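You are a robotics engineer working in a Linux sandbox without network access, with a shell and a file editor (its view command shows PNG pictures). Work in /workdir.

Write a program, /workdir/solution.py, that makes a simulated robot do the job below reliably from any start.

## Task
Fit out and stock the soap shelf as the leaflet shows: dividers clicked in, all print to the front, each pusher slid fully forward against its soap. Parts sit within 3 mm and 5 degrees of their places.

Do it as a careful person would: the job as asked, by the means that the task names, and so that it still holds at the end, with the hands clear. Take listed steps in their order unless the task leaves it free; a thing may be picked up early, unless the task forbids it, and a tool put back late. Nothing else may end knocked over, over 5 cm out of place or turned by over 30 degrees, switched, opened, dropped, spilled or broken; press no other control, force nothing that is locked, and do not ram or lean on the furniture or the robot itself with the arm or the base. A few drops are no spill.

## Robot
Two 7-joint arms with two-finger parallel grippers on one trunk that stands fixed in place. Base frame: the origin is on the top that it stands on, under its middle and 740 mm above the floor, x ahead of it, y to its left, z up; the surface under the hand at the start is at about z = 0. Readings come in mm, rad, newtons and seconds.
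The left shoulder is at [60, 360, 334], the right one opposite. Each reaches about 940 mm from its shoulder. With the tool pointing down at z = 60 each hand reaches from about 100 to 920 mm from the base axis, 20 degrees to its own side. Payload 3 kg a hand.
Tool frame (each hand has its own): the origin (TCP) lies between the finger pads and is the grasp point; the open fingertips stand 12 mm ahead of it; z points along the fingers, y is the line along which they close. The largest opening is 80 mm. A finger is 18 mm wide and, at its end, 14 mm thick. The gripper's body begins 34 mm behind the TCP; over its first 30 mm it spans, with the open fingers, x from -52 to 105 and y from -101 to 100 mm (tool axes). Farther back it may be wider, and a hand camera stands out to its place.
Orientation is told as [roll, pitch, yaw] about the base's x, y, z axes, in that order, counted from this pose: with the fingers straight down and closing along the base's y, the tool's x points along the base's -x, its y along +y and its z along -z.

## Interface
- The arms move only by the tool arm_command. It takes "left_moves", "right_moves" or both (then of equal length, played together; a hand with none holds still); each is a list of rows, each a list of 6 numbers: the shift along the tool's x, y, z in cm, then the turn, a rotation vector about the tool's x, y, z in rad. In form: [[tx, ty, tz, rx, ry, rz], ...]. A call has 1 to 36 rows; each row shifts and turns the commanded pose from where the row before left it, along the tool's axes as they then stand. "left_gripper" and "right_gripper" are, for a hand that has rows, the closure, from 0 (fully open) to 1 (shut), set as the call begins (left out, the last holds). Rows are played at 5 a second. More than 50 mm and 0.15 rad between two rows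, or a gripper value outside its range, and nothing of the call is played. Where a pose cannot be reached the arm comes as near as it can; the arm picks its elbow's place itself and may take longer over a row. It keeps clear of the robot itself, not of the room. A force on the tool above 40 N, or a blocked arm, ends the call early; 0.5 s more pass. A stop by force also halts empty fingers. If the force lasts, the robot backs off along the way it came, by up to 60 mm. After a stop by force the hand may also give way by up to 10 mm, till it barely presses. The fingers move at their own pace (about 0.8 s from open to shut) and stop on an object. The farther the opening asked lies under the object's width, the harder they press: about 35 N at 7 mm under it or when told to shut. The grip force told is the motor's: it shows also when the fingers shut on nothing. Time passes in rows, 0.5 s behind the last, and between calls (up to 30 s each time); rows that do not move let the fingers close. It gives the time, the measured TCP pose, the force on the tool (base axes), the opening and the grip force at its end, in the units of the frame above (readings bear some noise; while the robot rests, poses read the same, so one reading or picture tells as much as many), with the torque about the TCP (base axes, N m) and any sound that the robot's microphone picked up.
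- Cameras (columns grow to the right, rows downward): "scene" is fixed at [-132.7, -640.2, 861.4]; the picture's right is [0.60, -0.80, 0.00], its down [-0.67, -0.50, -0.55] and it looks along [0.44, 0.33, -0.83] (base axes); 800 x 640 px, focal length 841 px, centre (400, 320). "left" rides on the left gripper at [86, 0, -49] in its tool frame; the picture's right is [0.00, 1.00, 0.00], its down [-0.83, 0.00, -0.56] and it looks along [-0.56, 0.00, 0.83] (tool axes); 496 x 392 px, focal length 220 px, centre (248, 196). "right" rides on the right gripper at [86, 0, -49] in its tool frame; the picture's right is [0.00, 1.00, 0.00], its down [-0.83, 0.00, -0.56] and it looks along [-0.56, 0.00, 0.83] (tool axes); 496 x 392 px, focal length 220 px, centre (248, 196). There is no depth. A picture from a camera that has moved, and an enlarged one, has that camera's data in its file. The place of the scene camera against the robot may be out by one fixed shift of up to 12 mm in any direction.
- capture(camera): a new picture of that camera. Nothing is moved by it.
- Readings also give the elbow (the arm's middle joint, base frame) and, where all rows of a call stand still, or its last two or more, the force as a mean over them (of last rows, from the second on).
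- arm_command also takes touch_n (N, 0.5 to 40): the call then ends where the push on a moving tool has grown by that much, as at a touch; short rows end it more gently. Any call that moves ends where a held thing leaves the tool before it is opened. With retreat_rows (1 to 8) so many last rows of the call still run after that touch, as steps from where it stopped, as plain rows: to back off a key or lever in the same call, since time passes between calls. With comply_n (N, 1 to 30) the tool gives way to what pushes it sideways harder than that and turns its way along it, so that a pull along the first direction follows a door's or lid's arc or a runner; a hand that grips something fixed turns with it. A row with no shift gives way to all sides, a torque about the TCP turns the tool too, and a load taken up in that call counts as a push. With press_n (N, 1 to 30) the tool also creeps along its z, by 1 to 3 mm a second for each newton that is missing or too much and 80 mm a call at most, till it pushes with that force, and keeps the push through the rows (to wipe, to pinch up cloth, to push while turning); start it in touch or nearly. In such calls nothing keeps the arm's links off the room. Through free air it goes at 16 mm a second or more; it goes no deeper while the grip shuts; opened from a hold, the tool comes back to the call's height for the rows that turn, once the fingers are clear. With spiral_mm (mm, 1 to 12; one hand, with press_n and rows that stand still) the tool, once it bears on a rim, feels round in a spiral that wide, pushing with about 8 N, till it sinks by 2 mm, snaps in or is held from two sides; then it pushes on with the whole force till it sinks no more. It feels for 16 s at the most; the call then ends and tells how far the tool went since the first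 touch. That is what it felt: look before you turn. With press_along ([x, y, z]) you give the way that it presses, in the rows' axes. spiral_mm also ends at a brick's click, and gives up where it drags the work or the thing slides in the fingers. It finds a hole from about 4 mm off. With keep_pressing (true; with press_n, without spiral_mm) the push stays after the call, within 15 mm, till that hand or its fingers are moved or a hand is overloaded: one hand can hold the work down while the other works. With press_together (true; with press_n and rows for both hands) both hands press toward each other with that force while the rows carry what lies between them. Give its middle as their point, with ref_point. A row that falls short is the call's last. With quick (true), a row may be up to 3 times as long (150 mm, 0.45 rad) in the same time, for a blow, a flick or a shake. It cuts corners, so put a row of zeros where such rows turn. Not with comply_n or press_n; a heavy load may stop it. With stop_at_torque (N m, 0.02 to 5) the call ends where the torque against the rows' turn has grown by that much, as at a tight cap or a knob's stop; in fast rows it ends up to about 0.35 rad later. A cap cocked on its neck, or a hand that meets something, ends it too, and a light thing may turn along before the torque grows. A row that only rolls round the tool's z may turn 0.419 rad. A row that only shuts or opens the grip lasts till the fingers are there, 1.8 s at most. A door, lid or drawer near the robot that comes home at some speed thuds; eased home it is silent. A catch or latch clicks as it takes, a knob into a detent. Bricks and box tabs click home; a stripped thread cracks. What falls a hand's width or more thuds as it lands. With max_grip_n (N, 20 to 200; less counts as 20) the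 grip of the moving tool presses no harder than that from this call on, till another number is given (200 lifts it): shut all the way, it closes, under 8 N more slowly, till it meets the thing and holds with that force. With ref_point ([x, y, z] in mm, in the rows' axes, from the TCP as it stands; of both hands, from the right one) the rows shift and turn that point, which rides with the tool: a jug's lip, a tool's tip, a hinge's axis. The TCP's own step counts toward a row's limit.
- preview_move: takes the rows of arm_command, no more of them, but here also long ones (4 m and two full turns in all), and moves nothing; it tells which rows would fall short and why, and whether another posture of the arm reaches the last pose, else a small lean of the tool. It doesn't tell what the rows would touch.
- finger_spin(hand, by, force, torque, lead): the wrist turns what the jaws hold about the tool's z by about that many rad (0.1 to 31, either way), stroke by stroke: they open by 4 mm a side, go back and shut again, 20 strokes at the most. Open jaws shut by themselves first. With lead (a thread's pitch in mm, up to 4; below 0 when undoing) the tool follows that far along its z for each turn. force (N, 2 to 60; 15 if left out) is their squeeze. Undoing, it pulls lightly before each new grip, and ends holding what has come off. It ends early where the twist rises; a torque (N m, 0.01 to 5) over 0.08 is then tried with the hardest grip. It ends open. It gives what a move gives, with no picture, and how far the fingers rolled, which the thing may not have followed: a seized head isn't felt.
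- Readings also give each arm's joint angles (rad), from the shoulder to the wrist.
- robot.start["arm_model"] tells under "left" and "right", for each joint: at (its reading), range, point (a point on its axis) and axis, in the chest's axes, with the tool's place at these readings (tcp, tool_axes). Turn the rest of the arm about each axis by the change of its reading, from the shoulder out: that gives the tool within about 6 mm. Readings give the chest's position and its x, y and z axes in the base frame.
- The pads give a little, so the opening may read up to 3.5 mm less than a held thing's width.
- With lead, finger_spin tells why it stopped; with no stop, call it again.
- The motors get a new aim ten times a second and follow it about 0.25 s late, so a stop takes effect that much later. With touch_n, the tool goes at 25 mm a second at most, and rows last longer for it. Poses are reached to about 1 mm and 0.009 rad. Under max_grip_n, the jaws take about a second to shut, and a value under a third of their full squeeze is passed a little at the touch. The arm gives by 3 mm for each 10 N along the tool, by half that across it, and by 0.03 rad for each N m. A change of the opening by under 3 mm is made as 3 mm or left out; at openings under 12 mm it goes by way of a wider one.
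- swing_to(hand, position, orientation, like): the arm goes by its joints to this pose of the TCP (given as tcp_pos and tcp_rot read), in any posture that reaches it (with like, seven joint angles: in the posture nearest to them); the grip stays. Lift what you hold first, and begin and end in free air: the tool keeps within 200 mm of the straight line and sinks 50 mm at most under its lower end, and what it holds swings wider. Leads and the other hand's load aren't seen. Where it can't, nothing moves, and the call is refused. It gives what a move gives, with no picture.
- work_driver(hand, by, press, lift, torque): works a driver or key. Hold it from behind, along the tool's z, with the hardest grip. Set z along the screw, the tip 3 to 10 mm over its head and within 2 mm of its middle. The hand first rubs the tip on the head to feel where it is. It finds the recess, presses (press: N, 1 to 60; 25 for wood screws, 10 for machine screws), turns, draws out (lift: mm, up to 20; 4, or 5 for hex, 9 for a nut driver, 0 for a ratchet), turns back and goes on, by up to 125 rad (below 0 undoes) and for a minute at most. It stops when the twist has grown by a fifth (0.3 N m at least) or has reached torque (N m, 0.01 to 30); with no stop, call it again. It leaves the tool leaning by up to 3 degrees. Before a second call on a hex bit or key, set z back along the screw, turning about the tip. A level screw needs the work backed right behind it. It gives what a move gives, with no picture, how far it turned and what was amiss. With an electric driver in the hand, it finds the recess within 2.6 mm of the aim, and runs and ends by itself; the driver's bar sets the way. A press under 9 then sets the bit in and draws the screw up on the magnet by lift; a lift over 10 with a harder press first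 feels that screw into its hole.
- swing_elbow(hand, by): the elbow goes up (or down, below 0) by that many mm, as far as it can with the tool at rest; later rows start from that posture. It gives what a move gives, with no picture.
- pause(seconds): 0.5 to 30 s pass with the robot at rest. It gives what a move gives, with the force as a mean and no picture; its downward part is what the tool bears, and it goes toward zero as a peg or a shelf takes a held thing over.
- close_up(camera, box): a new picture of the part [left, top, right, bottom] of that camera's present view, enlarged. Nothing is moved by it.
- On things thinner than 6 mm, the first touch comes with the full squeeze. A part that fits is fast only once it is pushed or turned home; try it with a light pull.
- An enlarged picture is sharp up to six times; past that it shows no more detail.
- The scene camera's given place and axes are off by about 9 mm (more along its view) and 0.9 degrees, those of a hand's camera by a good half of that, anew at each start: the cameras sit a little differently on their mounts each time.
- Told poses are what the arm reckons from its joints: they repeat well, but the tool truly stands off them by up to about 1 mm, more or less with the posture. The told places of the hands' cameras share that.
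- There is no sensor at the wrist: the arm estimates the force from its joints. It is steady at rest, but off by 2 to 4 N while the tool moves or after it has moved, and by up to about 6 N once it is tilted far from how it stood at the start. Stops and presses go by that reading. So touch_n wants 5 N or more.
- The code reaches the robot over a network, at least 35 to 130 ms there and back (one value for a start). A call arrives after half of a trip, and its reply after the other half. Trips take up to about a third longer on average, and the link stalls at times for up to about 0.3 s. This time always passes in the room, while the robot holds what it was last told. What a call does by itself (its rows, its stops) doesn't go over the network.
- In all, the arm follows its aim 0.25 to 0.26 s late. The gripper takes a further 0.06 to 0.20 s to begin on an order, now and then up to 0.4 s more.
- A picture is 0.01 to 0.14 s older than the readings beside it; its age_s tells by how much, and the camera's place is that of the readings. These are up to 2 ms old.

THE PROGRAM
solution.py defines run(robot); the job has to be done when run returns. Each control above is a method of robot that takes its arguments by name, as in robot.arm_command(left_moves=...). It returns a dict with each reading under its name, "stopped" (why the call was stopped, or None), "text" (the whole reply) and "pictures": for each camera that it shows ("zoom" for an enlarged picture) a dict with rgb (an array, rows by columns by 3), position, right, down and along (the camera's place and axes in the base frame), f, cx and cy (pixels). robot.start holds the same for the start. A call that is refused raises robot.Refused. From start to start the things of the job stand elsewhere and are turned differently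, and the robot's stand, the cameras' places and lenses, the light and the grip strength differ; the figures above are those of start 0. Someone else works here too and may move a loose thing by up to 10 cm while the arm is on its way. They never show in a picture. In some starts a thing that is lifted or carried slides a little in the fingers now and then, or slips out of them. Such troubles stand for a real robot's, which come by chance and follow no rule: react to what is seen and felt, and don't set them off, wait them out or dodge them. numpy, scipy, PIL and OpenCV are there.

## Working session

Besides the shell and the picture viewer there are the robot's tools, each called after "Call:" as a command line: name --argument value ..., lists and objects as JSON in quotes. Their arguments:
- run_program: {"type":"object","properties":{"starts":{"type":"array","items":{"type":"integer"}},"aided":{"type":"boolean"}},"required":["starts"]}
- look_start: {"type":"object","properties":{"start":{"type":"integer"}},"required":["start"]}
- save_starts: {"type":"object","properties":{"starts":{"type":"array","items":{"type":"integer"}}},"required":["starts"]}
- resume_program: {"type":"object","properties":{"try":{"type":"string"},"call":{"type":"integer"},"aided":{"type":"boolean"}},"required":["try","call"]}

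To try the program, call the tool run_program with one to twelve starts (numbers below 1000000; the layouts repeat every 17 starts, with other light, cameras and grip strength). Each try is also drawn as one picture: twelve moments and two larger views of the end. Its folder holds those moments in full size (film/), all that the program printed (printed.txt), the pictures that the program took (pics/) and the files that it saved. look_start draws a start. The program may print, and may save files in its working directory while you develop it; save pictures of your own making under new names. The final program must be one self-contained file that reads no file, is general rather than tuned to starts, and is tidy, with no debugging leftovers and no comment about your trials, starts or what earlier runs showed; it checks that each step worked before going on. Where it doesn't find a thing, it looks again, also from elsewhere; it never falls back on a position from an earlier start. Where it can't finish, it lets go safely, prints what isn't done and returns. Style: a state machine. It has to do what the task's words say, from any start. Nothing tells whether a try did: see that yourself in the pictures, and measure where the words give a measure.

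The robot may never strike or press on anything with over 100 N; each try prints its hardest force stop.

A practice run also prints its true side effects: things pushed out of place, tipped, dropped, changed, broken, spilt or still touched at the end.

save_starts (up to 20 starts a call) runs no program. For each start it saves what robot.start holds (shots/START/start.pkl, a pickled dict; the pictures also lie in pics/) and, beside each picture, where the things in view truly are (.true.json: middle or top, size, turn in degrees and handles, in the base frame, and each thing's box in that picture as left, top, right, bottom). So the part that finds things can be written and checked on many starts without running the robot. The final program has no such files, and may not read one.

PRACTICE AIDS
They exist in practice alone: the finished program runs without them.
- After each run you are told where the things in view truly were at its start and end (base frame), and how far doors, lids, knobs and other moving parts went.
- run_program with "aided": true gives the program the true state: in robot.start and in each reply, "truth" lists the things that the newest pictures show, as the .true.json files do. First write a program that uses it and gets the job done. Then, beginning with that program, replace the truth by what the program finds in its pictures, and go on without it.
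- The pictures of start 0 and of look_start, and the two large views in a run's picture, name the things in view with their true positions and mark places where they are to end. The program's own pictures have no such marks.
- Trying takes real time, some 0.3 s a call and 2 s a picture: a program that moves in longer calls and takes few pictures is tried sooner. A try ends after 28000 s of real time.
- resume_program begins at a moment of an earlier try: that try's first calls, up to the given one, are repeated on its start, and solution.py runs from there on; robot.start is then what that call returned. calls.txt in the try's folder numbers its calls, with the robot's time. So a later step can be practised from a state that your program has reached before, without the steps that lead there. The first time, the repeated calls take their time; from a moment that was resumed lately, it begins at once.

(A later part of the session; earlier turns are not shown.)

```bash
cd /workdir; cat src/00_head.py src/10_geometry.py src/20_chain.py src/30_shapes.py
```

```text
"""Fit out and stock the soap shelf as its leaflet shows.

Lengths are in mm, poses are 4 x 4 matrices in the base frame. Every thing has its origin in the
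middle of its foot, z up, and its print (if any) on the side that faces its own -x.
"""
import collections
import functools
import itertools

import cv2
import numpy as np
from scipy import ndimage
from scipy.sparse.csgraph import dijkstra
from scipy.spatial.distance import cdist
from scipy.spatial.transform import Rotation


# ---------------------------------------------------------------------------------- geometry

X, Y, Z = np.eye(3)
FINGERS_DOWN = np.diag([-1.0, 1.0, -1.0, 1.0])


def unit(v):
    return v / np.linalg.norm(v, axis=-1, keepdims=True)


def turn(axis, angle):
    """Rotation matrices about a unit axis, for one angle or an array of them."""
    k = np.cross(np.eye(3), axis)
    a = np.asarray(angle, float)[..., None, None]
    return np.eye(3) + np.sin(a) * k + (1 - np.cos(a)) * (k @ k)


def times(matrices, vectors):
    return (matrices @ vectors[..., None])[..., 0]


def frame(x=0.0, y=0.0, z=0.0, yaw=0.0, pitch=0.0, roll=0.0):
    pose = np.eye(4)
    pose[:3, :3] = turn(Z, yaw) @ turn(Y, pitch) @ turn(X, roll)
    pose[:3, 3] = x, y, z
    return pose


def nudge(step):
    """The pose of a shift and a rotation vector."""
    pose = np.eye(4)
    pose[:3, :3] = cv2.Rodrigues(np.asarray(step[3:6], float))[0]
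    pose[:3, 3] = step[:3]
    return pose


def step_of(pose):
    return np.r_[pose[:3, 3], Rotation.from_matrix(pose[:3, :3]).as_rotvec()]


def inverse(pose):
    out = np.eye(4)
    out[:3, :3] = pose[:3, :3].T
    out[:3, 3] = -pose[:3, :3].T @ pose[:3, 3]
    return out


def apply(pose, points):
    return np.asarray(points, float) @ pose[:3, :3].T + pose[:3, 3]


def between(a, b, share):
    pose = a @ nudge(np.r_[0, 0, 0, step_of(inverse(a) @ b)[3:] * share])
    pose[:3, 3] += (b[:3, 3] - a[:3, 3]) * share
    return pose


def raised(pose, dz):
    return frame(z=dz) @ pose


def yaw_of(pose):
    return np.arctan2(pose[1, 0], pose[0, 0])


def apart(a, b):
    """Distance and angle between two poses."""
    step = step_of(inverse(a) @ b)
    return np.linalg.norm(step[:3]), np.linalg.norm(step[3:])


def orthonormal(matrix):
    u, _, vt = np.linalg.svd(matrix)
    return u @ vt


def ramp(value, nothing, full):
    return np.clip((value - nothing) / (full - nothing), 0, 1)


class Solids:
    """Blocks (x0, x1, y0, y1, z0, z1), each given with the pose of its frame."""

    def __init__(self, posed_blocks):
        poses = np.array([inverse(pose) for pose, _ in posed_blocks], np.float32)
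        blocks = np.array([block for _, block in posed_blocks], np.float32)
        self.rot = poses[:, :3, :3].reshape(-1, 3).T
        self.shift = (poses[:, :3, 3] - (blocks[:, 0::2] + blocks[:, 1::2]) / 2)
        self.half = (blocks[:, 1::2] - blocks[:, 0::2]) / 2

    def local(self, points):
        flat = np.asarray(points, np.float32) @ self.rot
        return flat.reshape(*flat.shape[:-1], len(self.half), 3) + self.shift

    def gaps(self, points):
        """Signed distance of each point from each block."""
        x, y, z = np.moveaxis(abs(self.local(points)) - self.half, -1, 0)
        outside = np.maximum(x, 0) ** 2 + np.maximum(y, 0) ** 2 + np.maximum(z, 0) ** 2
        return np.sqrt(outside) + np.minimum(np.maximum(np.maximum(x, y), z), 0)

    def distance(self, points):
        return self.gaps(points).min(-1)

    def hide(self, points, eye):
        """Which of the points cannot be seen from the eye."""
        start = self.local(points)
        ray = self.local(eye) - start
        ray[abs(ray) < 1e-6] = 1e-6
        a, b = (0.3 - self.half - start) / ray, (self.half - 0.3 - start) / ray
        enter, leave = np.minimum(a, b).max(-1), np.maximum(a, b).min(-1)
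        return ((leave > np.maximum(enter, 0)) & (enter < 1)).any(-1)


# -------------------------------------------------------------------------------- kinematics

def angle_about(axis, a, b):
    return np.arctan2(np.cross(a, b) @ axis, (a * b).sum(-1) - (a @ axis) * (b @ axis))


def two_turns(outer, inner, a, b, branch):
    """Angles about two crossing axes that carry the vectors a to b; NaN where there are none."""
    c = outer @ inner
    p, q = b @ outer, a @ inner
    u, v = (p - c * q) / (1 - c * c), (q - c * p) / (1 - c * c)
    w2 = ((a * a).sum(-1) - u * u - v * v - 2 * u * v * c) / (1 - c * c)
    w = branch * np.sqrt(np.where(w2 >= 0, w2, np.nan))
    middle = u[:, None] * outer + v[:, None] * inner + w[:, None] * np.cross(outer, inner)
    return angle_about(outer, middle, b), angle_about(inner, a, middle)


class Chain:
    """One arm's joints, and its links as a set of balls. Works on many postures at once."""

    def __init__(self, start, side):
        model = start['arm_model'][side]
        chest = np.array(start['chest axes'], float).T
        origin = np.array(start['chest position'], float)
        self.at = np.array(model['at'])
        self.low, self.high = np.array(model['range']).T
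        self.point = np.array(model['point']) @ chest.T + origin
        self.axis = unit(np.array(model['axis']) @ chest.T)
        self.tool = np.eye(4)
        self.tool[:3, :3] = orthonormal(chest @ np.array(model['tool_axes']).T)
        self.tool[:3, 3] = chest @ model['tcp'] + origin
        self.shoulder = self.point[1]
        s, e, w, f = self.point[[1, 3, 4, 6]]
        a = self.axis.copy()
        a[0::2] *= np.sign(a[0] @ Z)
        balls = [(0, s - 72 * a[1], 58), (0, s - 40 * a[1] - 75 * Z, 58),
                 (1, s + 72 * a[1], 58), (1, s + 40 * a[1] + 75 * a[2], 58),
                 (1, s + 160 * a[2], 58), (2, s + 240 * a[2], 60),
                 (2, e + 55 * a[3], 62), (3, e - 55 * a[3], 62), (3, w - 300 * a[4], 60),
                 (4, w - 230 * a[4], 56), (4, w - 160 * a[4] + 55 * a[5], 48),
                 (4, w - 85 * a[4] + 85 * a[5], 42), (4, w + 80 * a[5], 52), (4, w, 52),
                 (5, f - 140 * a[6], 50), (5, f - 90 * a[6], 47), (6, f - 38 * a[6], 47)]
        self.ball_link = np.array([b[0] for b in balls])
        self.ball_centre = np.array([b[1] for b in balls])
        self.ball_radius = np.array([b[2] for b in balls], float)

    def links(self, q):
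        """How each link has moved since the model's posture: rotations and shifts."""
        rot, shift = np.tile(np.eye(3), (len(q), 1, 1)), np.zeros((len(q), 3))
        rots, shifts = [], []
        for j in range(7):
            joint = turn(self.axis[j], q[:, j] - self.at[j])
            shift = shift + times(rot, self.point[j] - joint @ self.point[j])
            rot = rot @ joint
            rots.append(rot)
            shifts.append(shift)
        return np.stack(rots, 1), np.stack(shifts, 1)

    def tool_pose(self, q):
        rot, shift = self.links(q[None])
        pose = np.eye(4)
        pose[:3, :3], pose[:3, 3] = rot[0, 6], shift[0, 6]
        return pose @ self.tool

    def balls(self, q, on_tool):
        """Centres and radii of the arm's balls, followed by those given in the tool frame."""
        rot, shift = self.links(q)
        link = np.r_[self.ball_link, np.full(len(on_tool), 6)]
        centre = np.r_[self.ball_centre, apply(self.tool, on_tool[:, :3])]
        return times(rot[:, link], centre) + shift[:, link], np.r_[self.ball_radius, on_tool[:, 3]]

    def solve(self, pose, count=120):
        """All postures that reach a pose, for so many angles of the last joint."""
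        s, e, w, k = self.point[1], self.point[3], self.point[4], self.axis
        last = np.linspace(self.low[6], self.high[6], count) - self.at[6]
        moved = pose @ inverse(self.tool)
        undo = turn(k[6], -last)
        rot = moved[:3, :3] @ undo
        shift = apply(moved, self.point[6] - undo @ self.point[6])
        fore, upper = w - e, s - e
        cos = fore @ fore + upper @ upper - ((rot @ w + shift - s) ** 2).sum(1)
        cos /= 2 * np.linalg.norm(fore) * np.linalg.norm(upper)
        t4 = angle_about(k[3], fore, upper) - np.arccos(np.where(abs(cos) <= 1, cos, np.nan))
        elbow = turn(k[3], t4)
        found = []
        for wrist, shoulder in itertools.product((1, -1), repeat=2):
            t5, t6 = two_turns(k[4], k[5], times(rot.swapaxes(1, 2), s - shift) - w,
                               times(elbow.swapaxes(1, 2), upper) - fore, wrist)
            arm = rot @ (elbow @ turn(k[4], t5) @ turn(k[5], t6)).swapaxes(1, 2)
            t1, t2 = two_turns(k[0], k[1], np.tile(k[2], (count, 1)), arm @ k[2], shoulder)
            rest = (turn(k[0], t1) @ turn(k[1], t2)).swapaxes(1, 2) @ arm
            t3 = angle_about(k[2], k[3], rest @ k[3])
            found.append(np.column_stack([t1, t2, t3, t4, t5, t6, last]) + self.at)
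        q = np.concatenate(found)
        q = q[np.isfinite(q).all(1)]
        middle = (self.low + self.high) / 2
        q = (q - middle + np.pi) % (2 * np.pi) - np.pi + middle
        return q[self.slack(q).min(1) > 0]

    def slack(self, q):
        return np.minimum(q - self.low, self.high - q)

    def follow(self, q, pose):
        """The postures that rows lead to from q, by the least motion, and which of them arrive."""
        for _ in range(6):
            rot, shift = self.links(q)
            tip = rot[:, 6] @ self.tool[:3, 3] + shift[:, 6]
            off = pose[:3, :3] @ (rot[:, 6] @ self.tool[:3, :3]).swapaxes(1, 2)
            error = np.c_[(pose[:3, 3] - tip) / 1000, (off - off.swapaxes(1, 2))[:, (2, 0, 1), (1, 2, 0)] / 2]
            if abs(error).max() < 2e-4:
                break
            axes = times(rot, self.axis)
            levers = tip[:, None] - times(rot, self.point) - shift
            jac = np.concatenate([np.cross(axes, levers) / 1000, axes], 2)
            square = jac.swapaxes(1, 2) @ jac + 1e-5 * np.eye(6)
            q = q + (jac @ np.linalg.solve(square, error[..., None]))[..., 0]
        return q, abs(error).max(1) < 1e-3


# ------------------------------------------------------------------------ the things of the job

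FLAVOURS = ('rose', 'lemon', 'ocean')
LANE_Y = {'rose': 66.0, 'lemon': 0.0, 'ocean': -66.0}
DIVIDER_Y = (99.0, 33.0, -33.0, -99.0)
STOP_X, TICKET_X, SIGN_X = -77.3, -116.1, 83.0
LANE_FRONT = -72.0                 # where the first box of a lane stands against the rail
PUSHER_HOME = 50.3                 # the face of a pusher that is drawn back
STORED_Z, SEAT_Z = 4.0, 12.0       # the foot of a part in its holder, and in the shelf
RUNNER_Z, STRIP_Z, RAIL_Z = 16.0, 23.0, 27.0


def outline(x0, x1, y0, y1, z):
    corners = [(x0, y0, z), (x1, y0, z), (x1, y1, z), (x0, y1, z)]
    return list(zip(corners, corners[1:] + corners[:1]))


def opening(x, y, length, width, z):
    return outline(x - length / 2, x + length / 2, y - width / 2, y + width / 2, z)


def block_edges(x0, x1, y0, y1, z0, z1):
    posts = [((x, y, z0), (x, y, z1)) for x in (x0, x1) for y in (y0, y1)]
    return outline(x0, x1, y0, y1, z0) + outline(x0, x1, y0, y1, z1) + posts


def along_edges(edges, spacing):
    points, ways = [], []
    for a, b in np.array(edges, float):
        count = max(2, int(np.linalg.norm(b - a) / spacing))
        points.append(a + (b - a) * np.linspace(0, 1, count + 2)[1:-1, None])
        ways.append(np.tile(unit(b - a), (count, 1)))
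    return np.concatenate(points), np.concatenate(ways)


class Shape:
    """Blocks that fill a thing, and points along the edges by which it is recognised."""

    def __init__(self, blocks, edges=None, spacing=2.0):
        self.blocks = blocks
        self.low = np.min(blocks, 0)[0::2].astype(float)
        self.high = np.max(blocks, 0)[1::2].astype(float)
        self.bounds = np.column_stack([self.low, self.high]).ravel()
        self.height = self.high[2]
        self.corners = np.array(list(itertools.product(*self.bounds.reshape(3, 2))))
        every_edge = sum((block_edges(*block) for block in blocks), [])
        self.hull = along_edges(every_edge, 6.0)[0]
        self.points, self.ways = along_edges(edges or every_edge, spacing)

    def placed(self, pose):
        return [(pose, block) for block in self.blocks]

    def balls(self):
        """Small balls (x, y, z, radius) that stand in for the thing while it is carried."""
        axes = [np.linspace(lo + 3, hi - 3, int((hi - lo) / 45) + 2) if hi - lo > 14 else [0.0]
                for lo, hi in zip(self.low, self.high)]
        grid = np.array(list(itertools.product(*axes)))
        grid = grid[Solids(self.placed(np.eye(4))).distance(grid) < 1]
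        return np.c_[grid, np.full(len(grid), 4.0)]


class Group:
    """Things that sit in the same holder, to be recognised like one shape."""

    def __init__(self, things):
        self.members = [(thing.shape, thing.seat) for thing in things]
        self.points = np.concatenate([apply(seat, s.points) for s, seat in self.members])
        self.ways = np.concatenate([s.ways @ seat[:3, :3].T for s, seat in self.members])

    def placed(self, pose):
        return sum((shape.placed(pose @ seat) for shape, seat in self.members), [])


def shelf_shape():
    blocks = [(-94, -72, -112, 112, 0, RAIL_Z), (72, 94, -112, 112, 0, RAIL_Z),
              (-125, -108, -112, 112, 0, STRIP_Z), (-125, 94, -112, 112, 0, SEAT_Z)]
    edges = sum((outline(*b[:4], b[5]) for b in blocks[:3]), [])
    edges += opening(SIGN_X, 0, 4.45, 45.2, RAIL_Z)
    for x, y in itertools.product((-83, 83), DIVIDER_Y):
        edges += opening(x, y, 14.8, 12.7, RAIL_Z)
    for y in LANE_Y.values():
        edges += opening(STOP_X, y, 4.3, 45.1, RAIL_Z) + opening(TICKET_X, y, 4.0, 53.5, STRIP_Z)
    return Shape(blocks, edges, 2.5)


def divider_shape():
    pegs = [(x - 7, x + 7, -6, 6, 0, 19) for x in (-83, 83)]
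    edges = outline(-82, 82, -1.5, 1.5, 52)[0::2] + sum((block_edges(*p) for p in pegs), [])
    edges += [((x, y, 19), (x, y, 44)) for x in (-90, 90) for y in (-1.5, 1.5)]
    return Shape([(-90, 90, -1.5, 1.5, 15, 52), (-72, 72, -1.5, 1.5, 2, 16)] + pegs, edges, 1.5)


def plate_shape(width, height):
    """A plate with softened edges. Seen edge-on, only its corners tell where it is: they count most."""
    block = (-1.5, 1.5, -width / 2, width / 2, 0, height)
    corners = [((-0.8, y, z), (0.8, y, z)) for y in (0.27 - width / 2, width / 2 - 0.27)
               for z in (0.27, height - 0.27)]
    return Shape([block], [e for e in block_edges(*block) if e[0][0] == e[1][0]] + 5 * corners, 1.0)


def sign_shape():
    stem, bar = (-1.5, 1.5, -22, 22, 0, 103), (-1.5, 1.5, -100, 100, 103, 155)
    return Shape([stem, bar])


SHELF = shelf_shape()
DIVIDER = divider_shape()
SIGN = sign_shape()
STOP = plate_shape(44, 46)
TICKET = plate_shape(52, 33)
BOX = Shape([(-16, 16, -29, 29, 0, 88)])
PUSHER = Shape([(0, 3.7, -19.8, 19.8, 0, 69.5), (3.7, 19, -5.8, 5.8, 0, 61.5)])
HOLDER = Shape([(-115, 115, -36, 36, 0, 16)])
RACK = Shape([(-95, -72, -70, 70, 0, 12), (72, 95, -70, 70, 0, 12)])
STAND = Shape([(-30, 30, -50, 50, 0, 30)])
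LEAFLET = Shape([(0, 4, -210, 210, 0, 297)], spacing=6.0)
LEAFLET_SEAT = frame(z=8, pitch=np.radians(30))
POST = Shape([(-46, 46, -46, 46, 0, 85), (-120, 78, -29, 29, 85, 105)])
BOOM = Shape([(-16, 16, -16, 16, 0, 1100)], spacing=500)
ARM_BASE = Shape([(-154, 66, -88, 88, 0, 70), (-100, 58, -58, 58, 70, 140),
                  (-56, 56, -56, 56, 140, 240)])


@functools.lru_cache(maxsize=200)
def hand_shape(width, camera=True):
    blocks = [(-21, 21, -101, 101, -58, -34), (-32, 32, -101, 101, -100, -58),
              (-52, -28, -17, 17, -86, -47)]
    if camera:
        blocks += [(75, 112, -24, 24, -88, -45), (30, 76, -14, 14, -88, -62)]
    for side in (1, -1):
        blocks.append((-9, 9, *sorted(side * (width / 2 + np.array([0, 14]))), -12, 12))
        blocks.append((-12, 12, *sorted(side * (width / 2 + np.array([3, 26]))), -34, -12))
    return Shape(blocks, spacing=50.0)


def hand_balls(width):
    balls = [(0, y, -66, 32) for y in (-72, -36, 0, 36, 72)]
    balls += [(91, 0, -67, 31), (52, 0, -75, 22), (-36, 0, -66, 24), (-15, -60, -135, 28)]
    for side in (1, -1):
        balls += [(0, side * (width / 2 + 7), 1, 13), (0, side * (width / 2 + 14), -22, 16)]
    return np.array(balls, float)


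class Thing:
    """Something with a shape. It sits on the table, or in a host: a holder, the shelf or a hand."""

    def __init__(self, name, shape, seat, host=None, flavour=None):
        self.name, self.shape, self.flavour = name, shape, flavour
        self.seat, self.host = seat, host

    @property
    def pose(self):
        return self.seat if self.host is None else self.host.pose @ self.seat

    def stands(self):
        """Whether its place is known and it is not in a hand."""
        return self.seat is not None and (self.host is None
                                          or isinstance(self.host, Thing) and self.host.stands())

    def put(self, pose, host):
        self.seat, self.host = pose if host is None else inverse(host.pose) @ pose, host


def blocks_of(things):
    return sum((thing.shape.placed(thing.pose) for thing in things), [])
```

```bash
cd /workdir; cat src/40_vision.py src/60_scene.py
```

```text
# ------------------------------------------------------------------------------------ vision

BEARINGS = np.arange(8) * np.pi / 8
TABLE_TINT = np.array([0.08, -0.2, 0.0], np.float32)
PAINTS = {   # from log(red / green), log(blue / green) and log brightness against the table
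    'green': lambda u, v, l: ramp(u, -0.08, -0.16) * ramp(u, -0.5, -0.4) * ramp(v, -0.3, -0.45),
    'lemon': lambda u, v, l: (ramp(v, -0.5, -0.8) * ramp(u, -0.03, 0.04)
                              * ramp(u + 0.085 * v, 0.15, 0.09)),
    'rose': lambda u, v, l: ramp(u, 0.15, 0.3) * ramp(v, -0.15, -0.05),
    'ocean': lambda u, v, l: ramp(v - u, 0.42, 0.58),
    'orange': lambda u, v, l: ramp(u, 0.42, 0.55) * ramp(v, -0.42, -0.52),
    'red': lambda u, v, l: ramp(u, 0.4, 0.6) * ramp(v, -0.55, -0.45) * ramp(v, -0.08, -0.17),
    'white': lambda u, v, l: ramp(np.hypot(u + 0.02, v - 0.03), 0.2, 0.13) * ramp(l, -0.6, -0.4),
    'dark': lambda u, v, l: ramp(l, -0.4, -0.7) * ramp(v - u, -0.3, -0.15) * ramp(v - u, 0.6, 0.45),
}


def log_colours(rgb):
    a = np.log(cv2.GaussianBlur(rgb.astype(np.float32), (0, 0), 0.9) + 6)
    return np.dstack([a[..., 0] - a[..., 1], a[..., 2] - a[..., 1], a.mean(2)])


def sample(image, pixels):
    """Values of an image at an array of pixel positions."""
    flat = pixels.reshape(-1, 2).astype(np.float32)
    padded = np.resize(flat, (len(flat) // 4096 + 1, 4096, 2))
    values = cv2.remap(image, padded, None, cv2.INTER_LINEAR, borderMode=cv2.BORDER_REPLICATE)
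    return values.reshape(-1, *image.shape[2:])[:len(flat)].reshape(
        pixels.shape[:-1] + image.shape[2:])


class Camera:
    """What is learnt about one hand camera: its seat on the hand and how it renders the table."""

    def __init__(self, picture):
        self.f, self.size = picture['f'], np.array(picture['rgb'].shape[1::-1])
        self.drawn = frame(86.0, 0.0, -49.0, pitch=-0.5975) @ frame(yaw=np.pi / 2)
        self.mount = self.drawn.copy()
        self.table = None

    def window(self, tool, points):
        """The smallest part of the present view, in its own proportions, that holds the points."""
        local = apply(inverse(tool @ self.mount), points)
        pixels = local[:, :2] / np.maximum(local[:, 2:], 1) * self.f + self.size / 2
        low, high = (np.clip(p, 0, self.size) for p in (pixels.min(0) - 8, pixels.max(0) + 8))
        half = self.size / 2 * np.clip(((high - low) / self.size).max(), 1 / 6, 1)
        middle = np.clip((low + high) / 2, half, self.size - half)
        return [int(round(p)) for p in (*(middle - half), *(middle + half))]


class View:
    """One picture of a hand camera, with the pose of the hand and what stood in its way."""

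    def __init__(self, picture, camera, tool_position, hands):
        self.camera, self.rgb, self.hands = camera, picture['rgb'], hands
        axes = orthonormal(np.column_stack([picture['right'], picture['down'], picture['along']]))
        self.tool = np.eye(4)
        self.tool[:3, :3], self.tool[:3, 3] = axes @ camera.drawn[:3, :3].T, tool_position
        self.f = picture['f']
        self.centre = np.array([picture['cx'], picture['cy']]) - 0.5
        self.size = np.array(self.rgb.shape[1::-1])
        self.cache = {}

    @property
    def pose(self):
        return self.tool @ self.camera.mount

    def project(self, points):
        """Pixels of points, and whether they lie within the picture."""
        local = apply(inverse(self.pose), points)
        depth = np.maximum(local[..., 2:], 1e-3)
        pixels = local[..., :2] / depth * self.f + self.centre
        return pixels, ((pixels > 3) & (pixels < self.size - 4) & (depth > 15)).all(-1)

    def sees(self, points, blocks=()):
        pixels, inside = self.project(points)
        inside[inside] = ~Solids(self.hands + list(blocks)).hide(points[inside], self.pose[:3, 3])
        return pixels, inside

    def cue(self, name):
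        """A picture of how much each pixel looks like a paint, or one derived from the colours."""
        if name not in self.cache:
            self.cache[name] = self.make_cue(name)
        return self.cache[name]

    def make_cue(self, name):
        if name == 'soft':
            return np.sqrt(cv2.GaussianBlur(self.rgb.astype(np.float32), (0, 0), 0.7) + 4)
        if name == 'edges':
            gx, gy = (cv2.Sobel(self.cue('soft'), -1, *d) / 8 for d in ((1, 0), (0, 1)))
            slopes = [gx * np.float32(np.cos(a)) + gy * np.float32(np.sin(a)) for a in BEARINGS]
            strength = np.sqrt([cv2.transform(s * s, np.ones((1, 3))) for s in slopes])
            return np.tanh(np.maximum(strength - 0.5 * np.roll(strength, 4, 0), 0) / 0.4)
        if name == 'tint':
            return log_colours(self.rgb) - self.camera.table + TABLE_TINT
        if name == 'open':
            v, u = np.mgrid[:self.size[1]:8, :self.size[0]:8]
            rays = np.dstack([(np.dstack([u, v]) - self.centre) / self.f, np.ones(u.shape)])
            hidden = Solids(self.hands).hide(apply(self.pose, rays * 300), self.pose[:3, 3])
            hidden = cv2.resize(np.float32(hidden), tuple(map(int, self.size)))
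            return np.float32(cv2.dilate(hidden, np.ones((9, 9))) == 0)
        if name == 'ridge':
            light = np.ascontiguousarray(self.cue('tint')[..., 2])
            peak = cv2.morphologyEx(light, cv2.MORPH_TOPHAT, np.ones((7, 7)))
            return ramp(peak, 0.05, 0.2) * self.cue('white') * ramp(light, -0.1, 0.1)
        if name.startswith('whole '):
            paint = self.cue(name[6:])
            closed = cv2.morphologyEx(paint, cv2.MORPH_CLOSE, np.ones((5, 5)))
            return np.maximum(closed, np.float32(ndimage.binary_fill_holes(closed > 0.4)))
        if name == 'flavour':
            return np.maximum.reduce([self.cue(paint) for paint in FLAVOURS])
        return np.float32(PAINTS[name](*np.moveaxis(self.cue('tint'), -1, 0)))

    def edges_near(self, tolerance):
        """For each bearing, a picture of the edges across it, widened by so many pixels."""
        size = 2 * int(tolerance) + 1
        return np.array([cv2.blur(cv2.dilate(layer, np.ones((size, size), np.uint8)), (size, size))
                         for layer in self.cue('edges')])

    def learn_table(self):
        """Take the table's colour from a wide view of it."""
        points = np.mgrid[100:500:10, -600:600:10, 0:1].reshape(3, -1).T.astype(float)
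        pixels, seen = self.sees(points)
        self.camera.table = np.median(sample(log_colours(self.rgb), pixels[seen]), 0)


class Ground:
    """A grid over a part of the table, in which upright things are looked for."""

    def __init__(self, x0, x1, y0, y1, cell):
        self.cell = cell
        self.xy = np.moveaxis(np.mgrid[x0:x1:cell, y0:y1:cell], 0, -1).astype(float)

    def column(self, views, cue, heights):
        """How well each cell could carry a column of that look, judged by all the views."""
        layers = []
        for z in heights:
            points = np.dstack([self.xy, np.full(self.xy.shape[:2], z)])
            total, count = np.zeros((2, *self.xy.shape[:2]), np.float32)
            for view in views:
                pixels, inside = view.project(points)
                clear = sample(view.cue('open'), pixels[inside])
                total[inside] += clear * sample(view.cue(cue), pixels[inside])
                count[inside] += clear
            layers.append(total / np.maximum(count, 1))
        return (np.min(layers, 0) + np.mean(layers, 0)) / 2

    def stencil(self, rectangles, yaw, rim):
        """Weights that reward a footprint and punish the rim around it."""
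        reach = int((np.hypot(*abs(np.array(rectangles)).reshape(-1, 2, 2).max((0, 2))) + rim)
                    / self.cell) + 2
        xy = np.moveaxis(np.mgrid[-reach:reach + 1, -reach:reach + 1], 0, -1) * self.cell
        x, y = np.moveaxis(xy @ turn(Z, yaw)[:2, :2], -1, 0)
        out = np.min([np.maximum(np.maximum(x0 - x, x - x1), np.maximum(y0 - y, y - y1))
                      for x0, x1, y0, y1 in rectangles], 0)
        inner = ramp(out, self.cell / 2, -self.cell / 2)
        outer = ramp(out, rim / 3, rim / 2) * ramp(out, rim + self.cell, rim)
        return np.float32(inner / inner.sum() - outer / outer.sum())

    def spots(self, footprints, rim, yaws, count, spacing, allowed=None):
        """The places, as (score, pose), where footprints (column, rectangles) fit best."""
        best, best_yaw = np.full(self.xy.shape[:2], -1.0), np.zeros(self.xy.shape[:2])
        for yaw in yaws:
            score = np.mean([cv2.filter2D(column, -1, self.stencil(rectangles, yaw, rim),
                                          borderType=cv2.BORDER_CONSTANT)
                             for column, rectangles in footprints], 0)
            best_yaw[score > best] = yaw
            best = np.maximum(best, score)
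        if allowed is not None:
            best[~allowed] = -1
        found = []
        for _ in range(count):
            cell = np.unravel_index(best.argmax(), best.shape)
            found.append((best[cell], frame(*self.xy[cell], 0, best_yaw[cell])))
            best[np.linalg.norm(self.xy - self.xy[cell], axis=-1) < spacing] = -1
        return found

    def clear_of(self, blocks, margin, z=20):
        points = np.dstack([self.xy, np.full(self.xy.shape[:2], z)])
        return Solids(blocks).distance(points) > margin


class Trace:
    """The edge points of a shape that one view can see, and the picture's edges across them."""

    def __init__(self, view, shape, pose, blocks, pivot):
        self.view, self.seat = view, inverse(view.pose) @ pose
        pixels, seen = view.sees(apply(pose, shape.points), shape.placed(pose) + blocks)
        self.points, self.pixels = shape.points[seen], pixels[seen]
        self.kind = abs(shape.ways[seen]).argmax(1)
        local = apply(self.seat, self.points)
        slope = local[:, :2] / local[:, 2:]
        way = shape.ways[seen] @ self.seat[:3, :3].T
        self.along = unit(way[:, :2] - slope * way[:, 2:] + 1e-9)
        self.across = self.along[:, ::-1] * (-1, 1)
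        pull = np.c_[self.across, -(self.across * slope).sum(1)] @ self.seat[:3, :3]
        pull *= view.f / local[:, 2:]
        self.levers = self.points - pivot
        self.jacobian = np.c_[pull, np.cross(self.levers, pull)]

    def worth(self, chosen, changes, edges):
        """How much edge the chosen points meet after each of many changes of the pose."""
        levers = self.levers[chosen]
        motion = np.concatenate([np.tile(np.eye(3)[:, None], (1, len(levers), 1)),
                                 np.cross(np.eye(3)[:, None], levers)]) @ self.seat[:3, :3].T
        local = np.float32(apply(self.seat, self.points[chosen])) + (
            np.float32(changes) @ np.float32(motion).reshape(6, -1)).reshape(len(changes), -1, 3)
        scale = np.float32(self.view.f) / np.maximum(local[..., 2], 1)
        u, v = (np.clip(local[..., k] * scale + (self.view.centre[k] + 0.5), 0,
                        self.view.size[k] - 1).astype(int) for k in (0, 1))
        bearing = np.arctan2(self.across[chosen, 1], self.across[chosen, 0])
        return edges[np.rint(bearing / BEARINGS[1]).astype(int) % 8, v, u]

    def nearest(self, reach):
        """Offset in pixels of the likeliest edge from each point, and whether there is one."""
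        offsets = np.arange(-reach - 2, reach + 2.25, 0.5)
        line = self.pixels[:, None] + offsets[:, None] * self.across[:, None]
        values = sum(sample(self.view.cue('soft'), line + k * self.along[:, None])
                     for k in (-1.5, 0, 1.5)) / 3
        strength = np.linalg.norm(values[:, 4:] - values[:, :-4], axis=2) / 2
        offsets, middle = offsets[3:-3], strength[:, 1:-1]
        peaks = middle * ((middle >= strength[:, 2:]) & (middle >= strength[:, :-2]))
        best = (np.sqrt(peaks) * np.exp(-(offsets / reach) ** 2)).argmax(1)
        a, b, c = (strength[np.arange(len(best)), best + k] for k in range(3))
        fine = np.clip((a - c) / np.minimum(2 * (a - 2 * b + c), -1e-6), -1, 1)
        return offsets[best] + fine / 2, peaks[np.arange(len(best)), best] > 0.12


def fair_weights(traces):
    """Weights of the edge points by which the short edges count about as much as the long ones."""
    kind = np.concatenate([t.kind for t in traces])
    weights = 1 / (np.bincount(kind)[kind] + 0.1 * len(kind))
    return weights / weights.sum()


def robust_step(jacobian, error, spread, drift, floor=0.3):
    """The change that explains the errors best while the whole change stays within the spread."""
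    step = np.zeros(len(spread))
    for _ in range(5):
        rest = error - jacobian @ step
        noise = max(floor, 1.5 * np.median(abs(rest)))
        weight = 1 / (1 + (rest / noise / 2) ** 2) ** 2 / (3 * noise) ** 2
        normal = jacobian.T @ (jacobian * weight[:, None]) + np.diag(1 / spread ** 2)
        step = np.linalg.solve(normal, jacobian.T @ (weight * error) - drift / spread ** 2)
    return step


class Fit:
    """The pose near a guess at which a shape's edges lie on those of the pictures.

    The spread tells how far off the guess may be: three shifts and three turns in the shape's
    axes, about the pivot. Support is the share of visible edge points that found their edge.
    """

    def __init__(self, views, shape, guess, spread, blocks=(), pivot=(0, 0, 0)):
        self.views, self.shape, self.guess = views, shape, guess
        self.blocks, self.pivot = list(blocks), np.array(pivot, float)
        self.spread = np.maximum(np.array(spread, float), 1e-5)
        self.change, self.support, self.seen, self.marks = np.zeros(6), 0.0, 0, []
        if self.traces():
            self.search()
            for reach in (3, 2, 2):
                self.refine(reach)

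    @property
    def pose(self):
        return self.guess @ frame(*self.pivot) @ nudge(self.change) @ frame(*-self.pivot)

    def traces(self):
        traces = [Trace(v, self.shape, self.pose, self.blocks, self.pivot) for v in self.views]
        traces = [t for t in traces if len(t.points)]
        return traces if sum(len(t.points) for t in traces) > 12 else []

    def search(self):
        """Try many poses within the spread, keeping the best while the tolerance narrows."""
        random, traces = np.random.default_rng(0), self.traces()
        swings = [np.percentile(np.linalg.norm(t.jacobian * self.spread, axis=1), 80) for t in traces]
        weights = fair_weights(traces)
        drawn = np.bincount(random.choice(len(weights), 400, p=weights), minlength=len(weights))
        drawn = np.split(drawn, np.cumsum([len(t.points) for t in traces]))
        tries = random.uniform(-1, 1, (1500, 6)) * self.spread
        tries[0] = 0
        scan = np.linspace(-1, 1, 81)[:, None] * self.spread
        for share in (1 / 8, 1 / 16, 1 / 32, 1 / 64, 1 / 128):
            score = -0.5 * ((tries / self.spread) ** 2).sum(1)
            for trace, swing, count in zip(traces, swings, drawn):
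                if count.any():
                    edges = trace.view.edges_near(min(swing * share + 0.5, 20))
                    score += trace.worth(count > 0, tries, edges) @ count[count > 0]
            best = tries[np.argsort(-score)[:20]]
            if max(swings) * share < 0.5:
                break
            near = best.repeat(40, 0) + random.normal(0, share, (800, 6)) * self.spread
            lines = [np.where(np.arange(6) == axis, scan, best[0]) for axis in range(6)]
            tries = np.clip(np.concatenate([best, near, *lines]), -self.spread, self.spread)
        self.change = best[0]

    def refine(self, reach):
        traces = self.traces()
        found = [t.nearest(reach) for t in traces]
        if sum(good.sum() for _, good in found) < 8:
            self.support = 0.0
            return
        self.marks = [(t.view, t.points[good], t.across[good],
                       t.pixels[good] + offset[good, None] * t.across[good])
                      for t, (offset, good) in zip(traces, found)]
        jacobian = np.concatenate([t.jacobian for t in traces])
        offset, good = (np.concatenate(part) for part in zip(*found))
        step = robust_step(jacobian[good], offset[good], self.spread / 2, self.change)
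        self.change += step
        self.support = fair_weights(traces) @ (good & (abs(offset - jacobian @ step) < 1.3))
        self.seen = len(good)


def calibrate(camera, shelf, marks):
    """Settle the camera's seat and the shelf's pose on edge marks from several hand poses."""
    spread = np.array([5, 5, 12, 0.01, 0.01, 0.01, 30, 30, 0.3, 0.2])

    def errors(x):
        camera.mount = camera.drawn @ nudge(x[:6])
        pose = shelf @ frame(*x[6:])
        return np.concatenate([((pixels - view.project(apply(pose, points))[0]) * across).sum(1)
                               for view, points, across, pixels in marks])

    x = np.r_[step_of(inverse(camera.drawn) @ camera.mount), 0, 0, -shelf[2, 3], 0]
    shelf, x[8] = raised(shelf, -shelf[2, 3]), 0
    for _ in range(3):
        error = errors(x)
        jacobian = np.column_stack([(error - errors(x + d)) / 1e-4 for d in np.eye(10) * 1e-4])
        x += robust_step(jacobian / 3, error / 3, spread, x, floor=0.6)
    return shelf @ frame(*x[6:]), np.median(abs(errors(x)))



def read_top(views, pose, flavour, blocks):
    """How well a box's top shows the flavour's name: as it stands, and turned half round."""
    ink = np.zeros((80, 400), np.uint8)
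    cv2.putText(ink, flavour.upper(), (10, 60), cv2.FONT_HERSHEY_DUPLEX, 2, 255, 7)
    left, top, width, height = cv2.boundingRect(ink)
    word = np.float32(ink[top:top + height, left:left + width]) * (-1 if flavour == 'lemon' else 1)
    word = cv2.GaussianBlur(cv2.resize(word, (68, 15), interpolation=cv2.INTER_AREA), (0, 0), 0.9)
    x, y = np.mgrid[9:-9:-0.5, 23:-23:-0.5]
    points = apply(pose, np.dstack([x, y, np.full(x.shape, BOX.height)]))
    scores = [(0.0, 0.0)]
    for view in views:
        if view.sees(points[::5, ::5].reshape(-1, 3), blocks)[1].mean() > 0.8:
            lid = sample(view.cue('soft').sum(2), view.project(points)[0])
            scores.append([cv2.matchTemplate(lid, w, cv2.TM_CCOEFF_NORMED).max()
                           for w in (word, word[::-1, ::-1].copy())])
    return np.max(scores, 0)


# ------------------------------------------------------------------------ what stands where

FACING_ROBOT = np.radians(np.arange(-60, 61, 2))
ANY_WAY = np.radians(np.arange(-90, 90, 10))
STORED_LOOKS = {DIVIDER: ('ridge', (56,)), STOP: ('dark', (22, 34, 46)),
                TICKET: ('flavour', (22, 33)), SIGN: ('red', (112, 130, 150))}


class Scene:
    """All that is known of the things on the table, and how they are found in pictures."""

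    def __init__(self):
        self.shelf = Thing('shelf', SHELF, None)
        self.leaflet = Thing('leaflet', LEAFLET, None)
        self.rack = Thing('rack', RACK, None)
        self.holder = Thing('holder', HOLDER, None)
        self.stand = Thing('stand', STAND, None)
        self.pushers = [Thing(f'{f} pusher', PUSHER, frame(PUSHER_HOME, y, RUNNER_Z), self.shelf, f)
                        for f, y in LANE_Y.items()]
        self.boxes = [Thing(f'{f} soap', BOX, None, None, f) for f in FLAVOURS * 2]
        self.parts = self.boxes + [Thing('sign', SIGN, frame(z=STORED_Z), self.stand)]
        self.parts += [Thing('divider', DIVIDER, frame(0, y, STORED_Z), self.rack)
                       for y in (-54, -18, 18, 54)]
        self.parts += [Thing('front stop', STOP, frame(x, 0, STORED_Z), self.holder)
                       for x in (20, 60, 100)]
        self.parts += [Thing('ticket', TICKET, frame(x, 0, STORED_Z), self.holder)
                       for x in (-100, -60, -20)]
        self.fixtures = [Thing('post', POST, frame()), Thing('boom', BOOM, frame(z=105, pitch=-0.227)),
                         Thing('wall', Shape([(0, 50, -900, 900, 0, 900)], spacing=500), frame(740))]
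        self.fixtures += [Thing('arm base', ARM_BASE, frame(60, y)) for y in (360, -360)]

    def things(self, *without):
        """The things whose place is known and that no hand holds."""
        every = [self.shelf, self.leaflet, self.rack, self.holder, self.stand]
        every += self.fixtures + self.pushers + self.parts
        return [t for t in every if t not in without and t.host not in without and t.stands()]

    def contents(self, host):
        return [part for part in self.parts if part.host is host]

    def near(self, pose, *without):
        """Blocks of the things that may hide something at this pose."""
        return blocks_of(t for t in self.things(*without)
                         if np.linalg.norm(t.pose[:2, 3] - pose[:2, 3]) < 350)

    def vacant(self, ground, *without):
        """The cells of the ground that other things do not take up."""
        taken = [(t.pose, (*t.shape.bounds[:4], -50, 50)) for t in self.things(*without)
                 if t.host is None and t.name not in ('post', 'boom', 'leaflet')]
        if self.leaflet.stands():
            taken.append((self.leaflet.pose @ inverse(LEAFLET_SEAT), (0, 400, -210, 210, 0, 50)))
        return ground.clear_of(taken, 8)

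    def best_fit(self, views, shape, spots, spread, blocks_without, least):
        fits = [(score, Fit(views, shape, pose, spread, self.near(pose, *blocks_without)))
                for score, pose in spots]
        DEV.log('   candidates', [(round(float(s), 2), round(float(f.support), 2), f.pose[:2, 3].round()) for s, f in fits])  # dev
        fits = [(score + fit.support, fit) for score, fit in fits
                if score > least and fit.support > 0.5]
        return max(fits, key=lambda entry: entry[0])[1].pose if fits else None

    def find_shelf(self, views, ground):
        strip = ground.column(views, 'green', [STRIP_Z]), [(-124.5, -108.5, -112, 112)]
        score, pose = ground.spots([strip], 12, FACING_ROBOT, 1, 60)[0]
        fits = [Fit([view], SHELF, pose, (20, 25, 9, 0.02, 0.02, 0.06),
                    blocks_of(self.pushers + self.contents(self.shelf)) if self.shelf.stands() else [])
                for view in views]
        fit = max(fits, key=lambda fit: fit.support * min(fit.seen, 400))
        DEV.log('   shelf', round(score, 2), round(fit.support, 2), fit.seen)  # dev
        if score > 0.2 and fit.support > 0.7 and fit.seen > 120:
            return frame(*fit.pose[:2, 3], 0, yaw_of(fit.pose))
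        return None

    def find_leaflet(self, views, ground):
        behind = ground.xy[..., 0] > self.shelf.pose[0, 3] + 100
        foot = ground.column(views, 'whole white', [8]), [(0, 20, -210, 210)]
        spots = ground.spots([foot], 24, FACING_ROBOT[15:-15], 4, 60, behind)
        return self.best_fit(views, LEAFLET, [(s, pose @ LEAFLET_SEAT) for s, pose in spots],
                             (10, 35, 4, 0, 0.02, 0.04), [self.leaflet], 0.3)

    def find_holder(self, holder, views, ground):
        """The rack, the holder or the stand, by the parts that are still in it."""
        contents, footprints = self.contents(holder), []
        for shape, (cue, heights) in STORED_LOOKS.items():
            top = np.add(max(shape.blocks, key=lambda block: block[5])[:4], (-1, 1, -1, 1))
            tops = [top + part.seat[:2, 3].repeat(2) for part in contents if part.shape is shape]
            if tops:
                footprints.append((ground.column(views, cue, heights), tops))
        spots = ground.spots(footprints, 14, FACING_ROBOT, 3, 15, self.vacant(ground, holder))
        along = {RACK: (20, 6), HOLDER: (6, 10), STAND: (6, 25)}[holder.shape]
        return self.best_fit(views, Group(contents), spots, (*along, 0, 0, 0, 0.06), [holder], 0.15)

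    def find_box(self, box, views, ground):
        column = ground.column(views, 'whole ' + box.flavour, (10, 44, 80))
        spots = ground.spots([(column, [BOX.bounds[:4]])], 10, ANY_WAY, 2, 25,
                             self.vacant(ground, box))
        pose = self.best_fit(views, BOX, spots, (7, 7, 0, 0, 0, 0.3), [box], 0.3)
        return pose if pose is None else self.facing(box, views, pose)[0]

    def facing(self, box, views, pose):
        """The box's pose turned the way that its name reads, and whether that was plain to see."""
        upright, turned = read_top(views, pose, box.flavour, self.near(pose, box))
        plain = max(upright, turned) > 0.4 and abs(upright - turned) > 0.18
        DEV.log('   facing', box.name, round(upright, 2), round(turned, 2))  # dev
        return (pose if upright >= turned else pose @ frame(yaw=np.pi)), plain

    def find(self, thing, views, ground):
        """Look for a thing that stands on the table, and note its pose if it is there."""
        if thing.shape is BOX:
            pose = self.find_box(thing, views, ground)
        elif thing in (self.rack, self.holder, self.stand):
            pose = self.find_holder(thing, views, ground)
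        else:
            pose = (self.find_shelf if thing is self.shelf else self.find_leaflet)(views, ground)
        DEV.found(thing, pose)  # dev
        if pose is not None:
            thing.put(pose, None)
        return pose is not None

    def name_tickets(self, views):
        """Give each ticket in the holder the flavour whose colour it shows."""
        tickets = [part for part in self.contents(self.holder) if part.shape is TICKET]
        face = np.mgrid[-1.6:2:3.2, -24:25:4, 16:33:4].reshape(3, -1).T
        share = np.zeros((len(tickets), len(FLAVOURS)))
        for (k, ticket), view in itertools.product(enumerate(tickets), views):
            pixels, seen = view.sees(apply(ticket.pose, face), self.near(ticket.pose))
            share[k] += [sample(view.cue(flavour), pixels)[seen].sum() for flavour in FLAVOURS]
        best = max(itertools.permutations(range(3)), key=lambda order: share[range(3), order].sum())
        DEV.log('   tickets', share.round(), best)  # dev
        for ticket, k in zip(tickets, best):
            ticket.flavour, ticket.name = FLAVOURS[k], FLAVOURS[k] + ' ticket'
```

```bash
cd /workdir; cat src/50_arms.py
```

```text
# -------------------------------------------------------------------------------------- arms

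SAFE_Z = 125.0                     # hands and loads travel with their lowest point above this
STILL = [0.0] * 6


def rise(pose, height):
    return [raised(pose, dz) for dz in np.linspace(0, height, int(height / 22) + 2)]


class Trouble(Exception):
    """A step did not go as it should."""


class Space:
    """How much room the postures of one arm leave to the things and to the robot itself."""

    def __init__(self, arm, things, on_tool, other_q=None):
        self.chain, self.on_tool = arm.chain, on_tool
        self.solids = Solids([(t.pose, block) for t in things
                              for block in (t.shape.blocks if t.host is None else [t.shape.bounds])])
        other_q = arm.other.q if other_q is None else other_q
        centres, self.other_radii = arm.other.chain.balls(other_q[None], arm.other.balls())
        self.other_centres = centres[0]
        self.other_radii[2] += 20
        link = np.r_[self.chain.ball_link, np.full(len(on_tool), 7)]
        self.pairs = np.nonzero((link[:, None] >= 5) & (link <= 1)
                                | (link[:, None] == 7) & (link <= 3))
        self.swinging = np.arange(len(link)) >= 4
        self.above_hand = self.swinging & (link < 7)

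    def room(self, q, floor=0.0, hand=True):
        """The least gap of each posture. Without hand, the hand may come close to the things."""
        centres, radii = self.chain.balls(q, self.on_tool)
        judged = self.swinging if hand else self.above_hand
        things = np.minimum(self.solids.distance(centres[:, judged]), centres[:, judged, 2] - floor)
        other = cdist(centres.reshape(-1, 3), self.other_centres) - self.other_radii
        other = other.min(1).reshape(len(q), -1)
        a, b = self.pairs
        own = np.linalg.norm(centres[:, a] - centres[:, b], axis=2) - radii[a] - radii[b]
        return np.min([(things - radii[judged]).min(1), (other - radii).min(1) - 28,
                       own.min(1) + 5], 0)

    def lowest(self, q):
        centres, radii = self.chain.balls(q, self.on_tool)
        return (centres[..., 2] - radii).min(1)

    def postures(self, path):
        """Postures at the end of a path of tool poses that rows can follow, and their costs."""
        q = self.chain.solve(path[0])
        cost = np.zeros(len(q))
        for k, pose in enumerate(path):
            if len(q):
                before = q
                q, arrived = self.chain.follow(q, pose)
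                slack, swing = self.chain.slack(q).min(1), abs(q - before).max(1)
                last = k == len(path) - 1
                room = self.room(q, hand=last) if last or k % 3 == 0 else np.full(len(q), 99)
                cost = np.maximum(cost, 3 * ramp(slack, 0.25, 0.03) + 3 * ramp(room, 30, 0)
                                  + 3 * ramp(swing, 0.1, 0.3))
                good = arrived & (slack > 0.03) & (room > 3) & (swing < 0.3)
                q, cost = q[good], cost[good]
        return q, cost + 0.25 * abs(q[:, 4]) + 0.2 * abs(q[:, 2])

    def lift(self, tool, foot, rim):
        """The cost of working at a tool pose, and how far to rise from it before travelling."""
        best = np.inf, None
        for penalty, height in ((0, SAFE_Z), (2, rim + 50), (3.5, rim + 20)):
            if penalty < best[0] and len(self.chain.solve(tool)):
                cost = penalty + self.postures(rise(tool, height - foot))[1].min(initial=np.inf)
                best = min(best, (cost, height - foot), key=lambda option: option[0])
        return best

    def route(self, start, goal, refused):
        """Postures to swing through, by the shortest free way among random stepping stones."""
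        ends = np.array([start, goal])
        floor = min(SAFE_Z - 25, self.lowest(ends).min() - 20)
        at_ends = self.room(ends, floor) - 2

        def free(q):
            away = abs(q[:, None] - ends).max(2)
            return self.room(q, floor) > np.minimum(25, (at_ends + 40 * away).min(1))

        def passable(a, b):
            line = np.linspace(a, b, int(abs(b - a).max() / 0.03) + 2)
            banned = any(abs(line - q).max(1).min() < 0.15 for q in refused)
            return not banned and free(line[::6]).all() and free(line).all()

        random, stones, known = np.random.default_rng(len(refused)), ends, {}
        for spread in (0.15, 0.3, 0.5, 0.8, 1.2, 0.4):
            new = start + (goal - start) * np.clip(random.uniform(-0.2, 1.2, (120, 1)), 0, 1)
            new = new + random.normal(0, spread, new.shape)
            new = new[self.chain.slack(new).min(1) > 0.08]
            stones = np.r_[stones, new[free(new)][:35]]
            length = np.linalg.norm(stones[:, None] - stones, axis=2) + 0.05
            for edge in (edge for edge, passes in known.items() if not passes):
                length[edge] = length[edge[::-1]] = 0
            for _ in range(150):
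                total, after = dijkstra(length, indices=1, return_predecessors=True)
                if not np.isfinite(total[0]):
                    break
                way = [0]
                while way[-1] != 1:
                    edge = (way[-1], after[way[-1]])
                    if edge not in known:
                        known[edge] = passable(*stones[list(edge)])
                    if not known[edge]:
                        length[edge] = length[edge[::-1]] = 0
                        break
                    way.append(edge[1])
                else:
                    return stones[way]
        return None


class Arm:
    """One arm with its hand and camera: its last readings and its plain moves."""

    def __init__(self, robot, side):
        self.robot, self.side = robot, side
        self.chain, self.camera = Chain(robot.start, side), Camera(robot.start['pictures'][side])
        self.other = self.load = None
        self.read(robot.start)
        self.outward = 1 if side == 'left' else -1
        rests = np.concatenate([
            self.chain.solve(frame(x, y * self.outward, z, 0.9 * self.outward) @ FINGERS_DOWN, 360)
            for x, y, z in ((270, 620, 430), (310, 670, 360))])
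        self.rests = rests[(self.chain.slack(rests).min(1) > 0.3) & (abs(rests[:, 4]) < 0.5)
                           & (rests[:, 1] < -0.15)]

    def read(self, reply):
        self.q = np.array(reply[self.side + '_joint angles'], float)
        self.width = reply[self.side + '_gripper_width']
        self.force = np.array(reply[self.side + '_ft_force'], float)
        roll, pitch, yaw = reply[self.side + '_tcp_rot']
        self.pose = frame(*reply[self.side + '_tcp_pos'], yaw, pitch, roll) @ FINGERS_DOWN

    def heed(self, reply):
        self.read(reply)
        self.other.read(reply)
        self.told = reply['text']
        DEV.reply(self, reply)  # dev
        return reply['stopped']

    def balls(self, width=None, shape=None, seat=None):
        """The hand and what it holds as balls in the tool frame: as now, or as planned."""
        if width is None:
            width = self.width
            shape, seat = (self.load.shape, self.load.seat) if self.load else (None, None)
        if shape is None:
            return hand_balls(width)
        held = shape.balls()
        return np.r_[hand_balls(width), np.c_[apply(seat, held[:, :3]), held[:, 3]]]

    def rest_for(self, *poses):
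        """The nearest resting posture that leaves the other hand room above these poses."""
        above = [(*pose[:2, 3], z) for pose in poses for z in (150, 250, 350)] or [(0, 0, 5000)]
        centres, radii = self.chain.balls(self.rests, hand_balls(0))
        room = (np.linalg.norm(centres[:, :, None] - above, axis=3).min(2) - radii).min(1)
        worth = np.minimum(room, 190) - 10 * abs(self.rests - self.q).max(1)
        return self.rests[worth.argmax()]

    def command(self, rows, **options):
        return self.heed(self.robot.arm_command(**{self.side + '_moves': rows}, **options))

    def glide(self, target, pace=30.0, **options):
        """Move the tool straight to a pose, by so many mm a row. Tells why it stopped, if so."""
        distance, angle = apart(self.pose, target)
        count = min(34, int(max(distance / pace, angle / 0.1)) + 1)
        poses = [between(self.pose, target, k / count) for k in range(count + 1)]
        rows = [step_of(inverse(a) @ b) * (0.1, 0.1, 0.1, 1, 1, 1)
                for a, b in zip(poses, poses[1:])]
        stopped = self.command([row.tolist() for row in rows] + [STILL] * 2, **options)
        DEV.glide(self, target, stopped, options)  # dev
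        return stopped

    def jaws(self, width, force=200):
        closure = float(np.clip(1 - width / 80, 0, 1))
        self.command([STILL] * 7, max_grip_n=force, **{self.side + '_gripper': closure})

    def swing(self, q, pose):
        angles = Rotation.from_matrix((pose @ FINGERS_DOWN)[:3, :3]).as_euler('xyz')
        stopped = self.heed(self.robot.swing_to(hand=self.side, position=pose[:3, 3].tolist(),
                                                orientation=angles.tolist(), like=q.tolist()))
        DEV.swing(self, q, pose, stopped)  # dev
        if stopped:
            raise Trouble(f'the {self.side} arm was stopped on its way')

    def astray(self, q):
        """Whether some link is far from where that posture has it."""
        here, there = self.chain.balls(np.array([self.q, q]), hand_balls(0))[0][:, 4:]
        return np.linalg.norm(here - there, axis=1).max() > 45

    def travel(self, things, goal, pose):
        """Swing to a posture, round the things, in hops short enough to keep to the route."""
        space, refused = Space(self, things, self.balls()), []
        for _ in range(6):
            way = space.route(self.q, goal, refused)
            if way is None:
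                return False
            hops = [q for a, b in zip(way, way[1:])
                    for q in np.linspace(a, b, int(abs(b - a).max() / 0.9) + 2)[1:]]
            for q in hops:
                halfway = (self.q + q) / 2
                try:
                    self.swing(q, pose if q is hops[-1] else self.chain.tool_pose(q))
                except self.robot.Refused as why:
                    DEV.log('refused', why, self.q, q)  # dev
                    refused.append(halfway)
                    break
                if self.astray(q):
                    break
            else:
                return True
        return False

    def look(self, points=None, box=None):
        """A picture of the hand's camera: whole, or enlarged to some points or a box."""
        if points is not None:
            box = self.camera.window(self.pose, points)
        if box is None or box[2] - box[0] > 0.9 * self.camera.size[0]:
            picture = self.robot.capture(camera=self.side)['pictures'][self.side]
        else:
            picture = self.robot.close_up(camera=self.side, box=box)['pictures']['zoom']
        in_the_way = hand_shape(self.width, camera=False).placed(self.pose) + self.other.blocks()
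        return View(picture, self.camera, self.pose[:3, 3], in_the_way)

    def blocks(self):
        centres, radii = self.chain.balls(self.q[None], np.zeros((0, 4)))
        links = [(frame(*c), 0.85 * r * np.tile((-1, 1), 3)) for c, r in zip(centres[0], radii)]
        return links + hand_shape(self.width).placed(self.pose)

    def look_widely(self):
        """The whole view, as four enlarged pictures that overlap a little."""
        width, height = self.camera.size
        w, h = int(0.53 * width), int(0.53 * height)
        return [self.look(box=[int(x), int(y), int(x + w), int(y + h)])
                for x in (0, width - w) for y in (0, height - h)]
```

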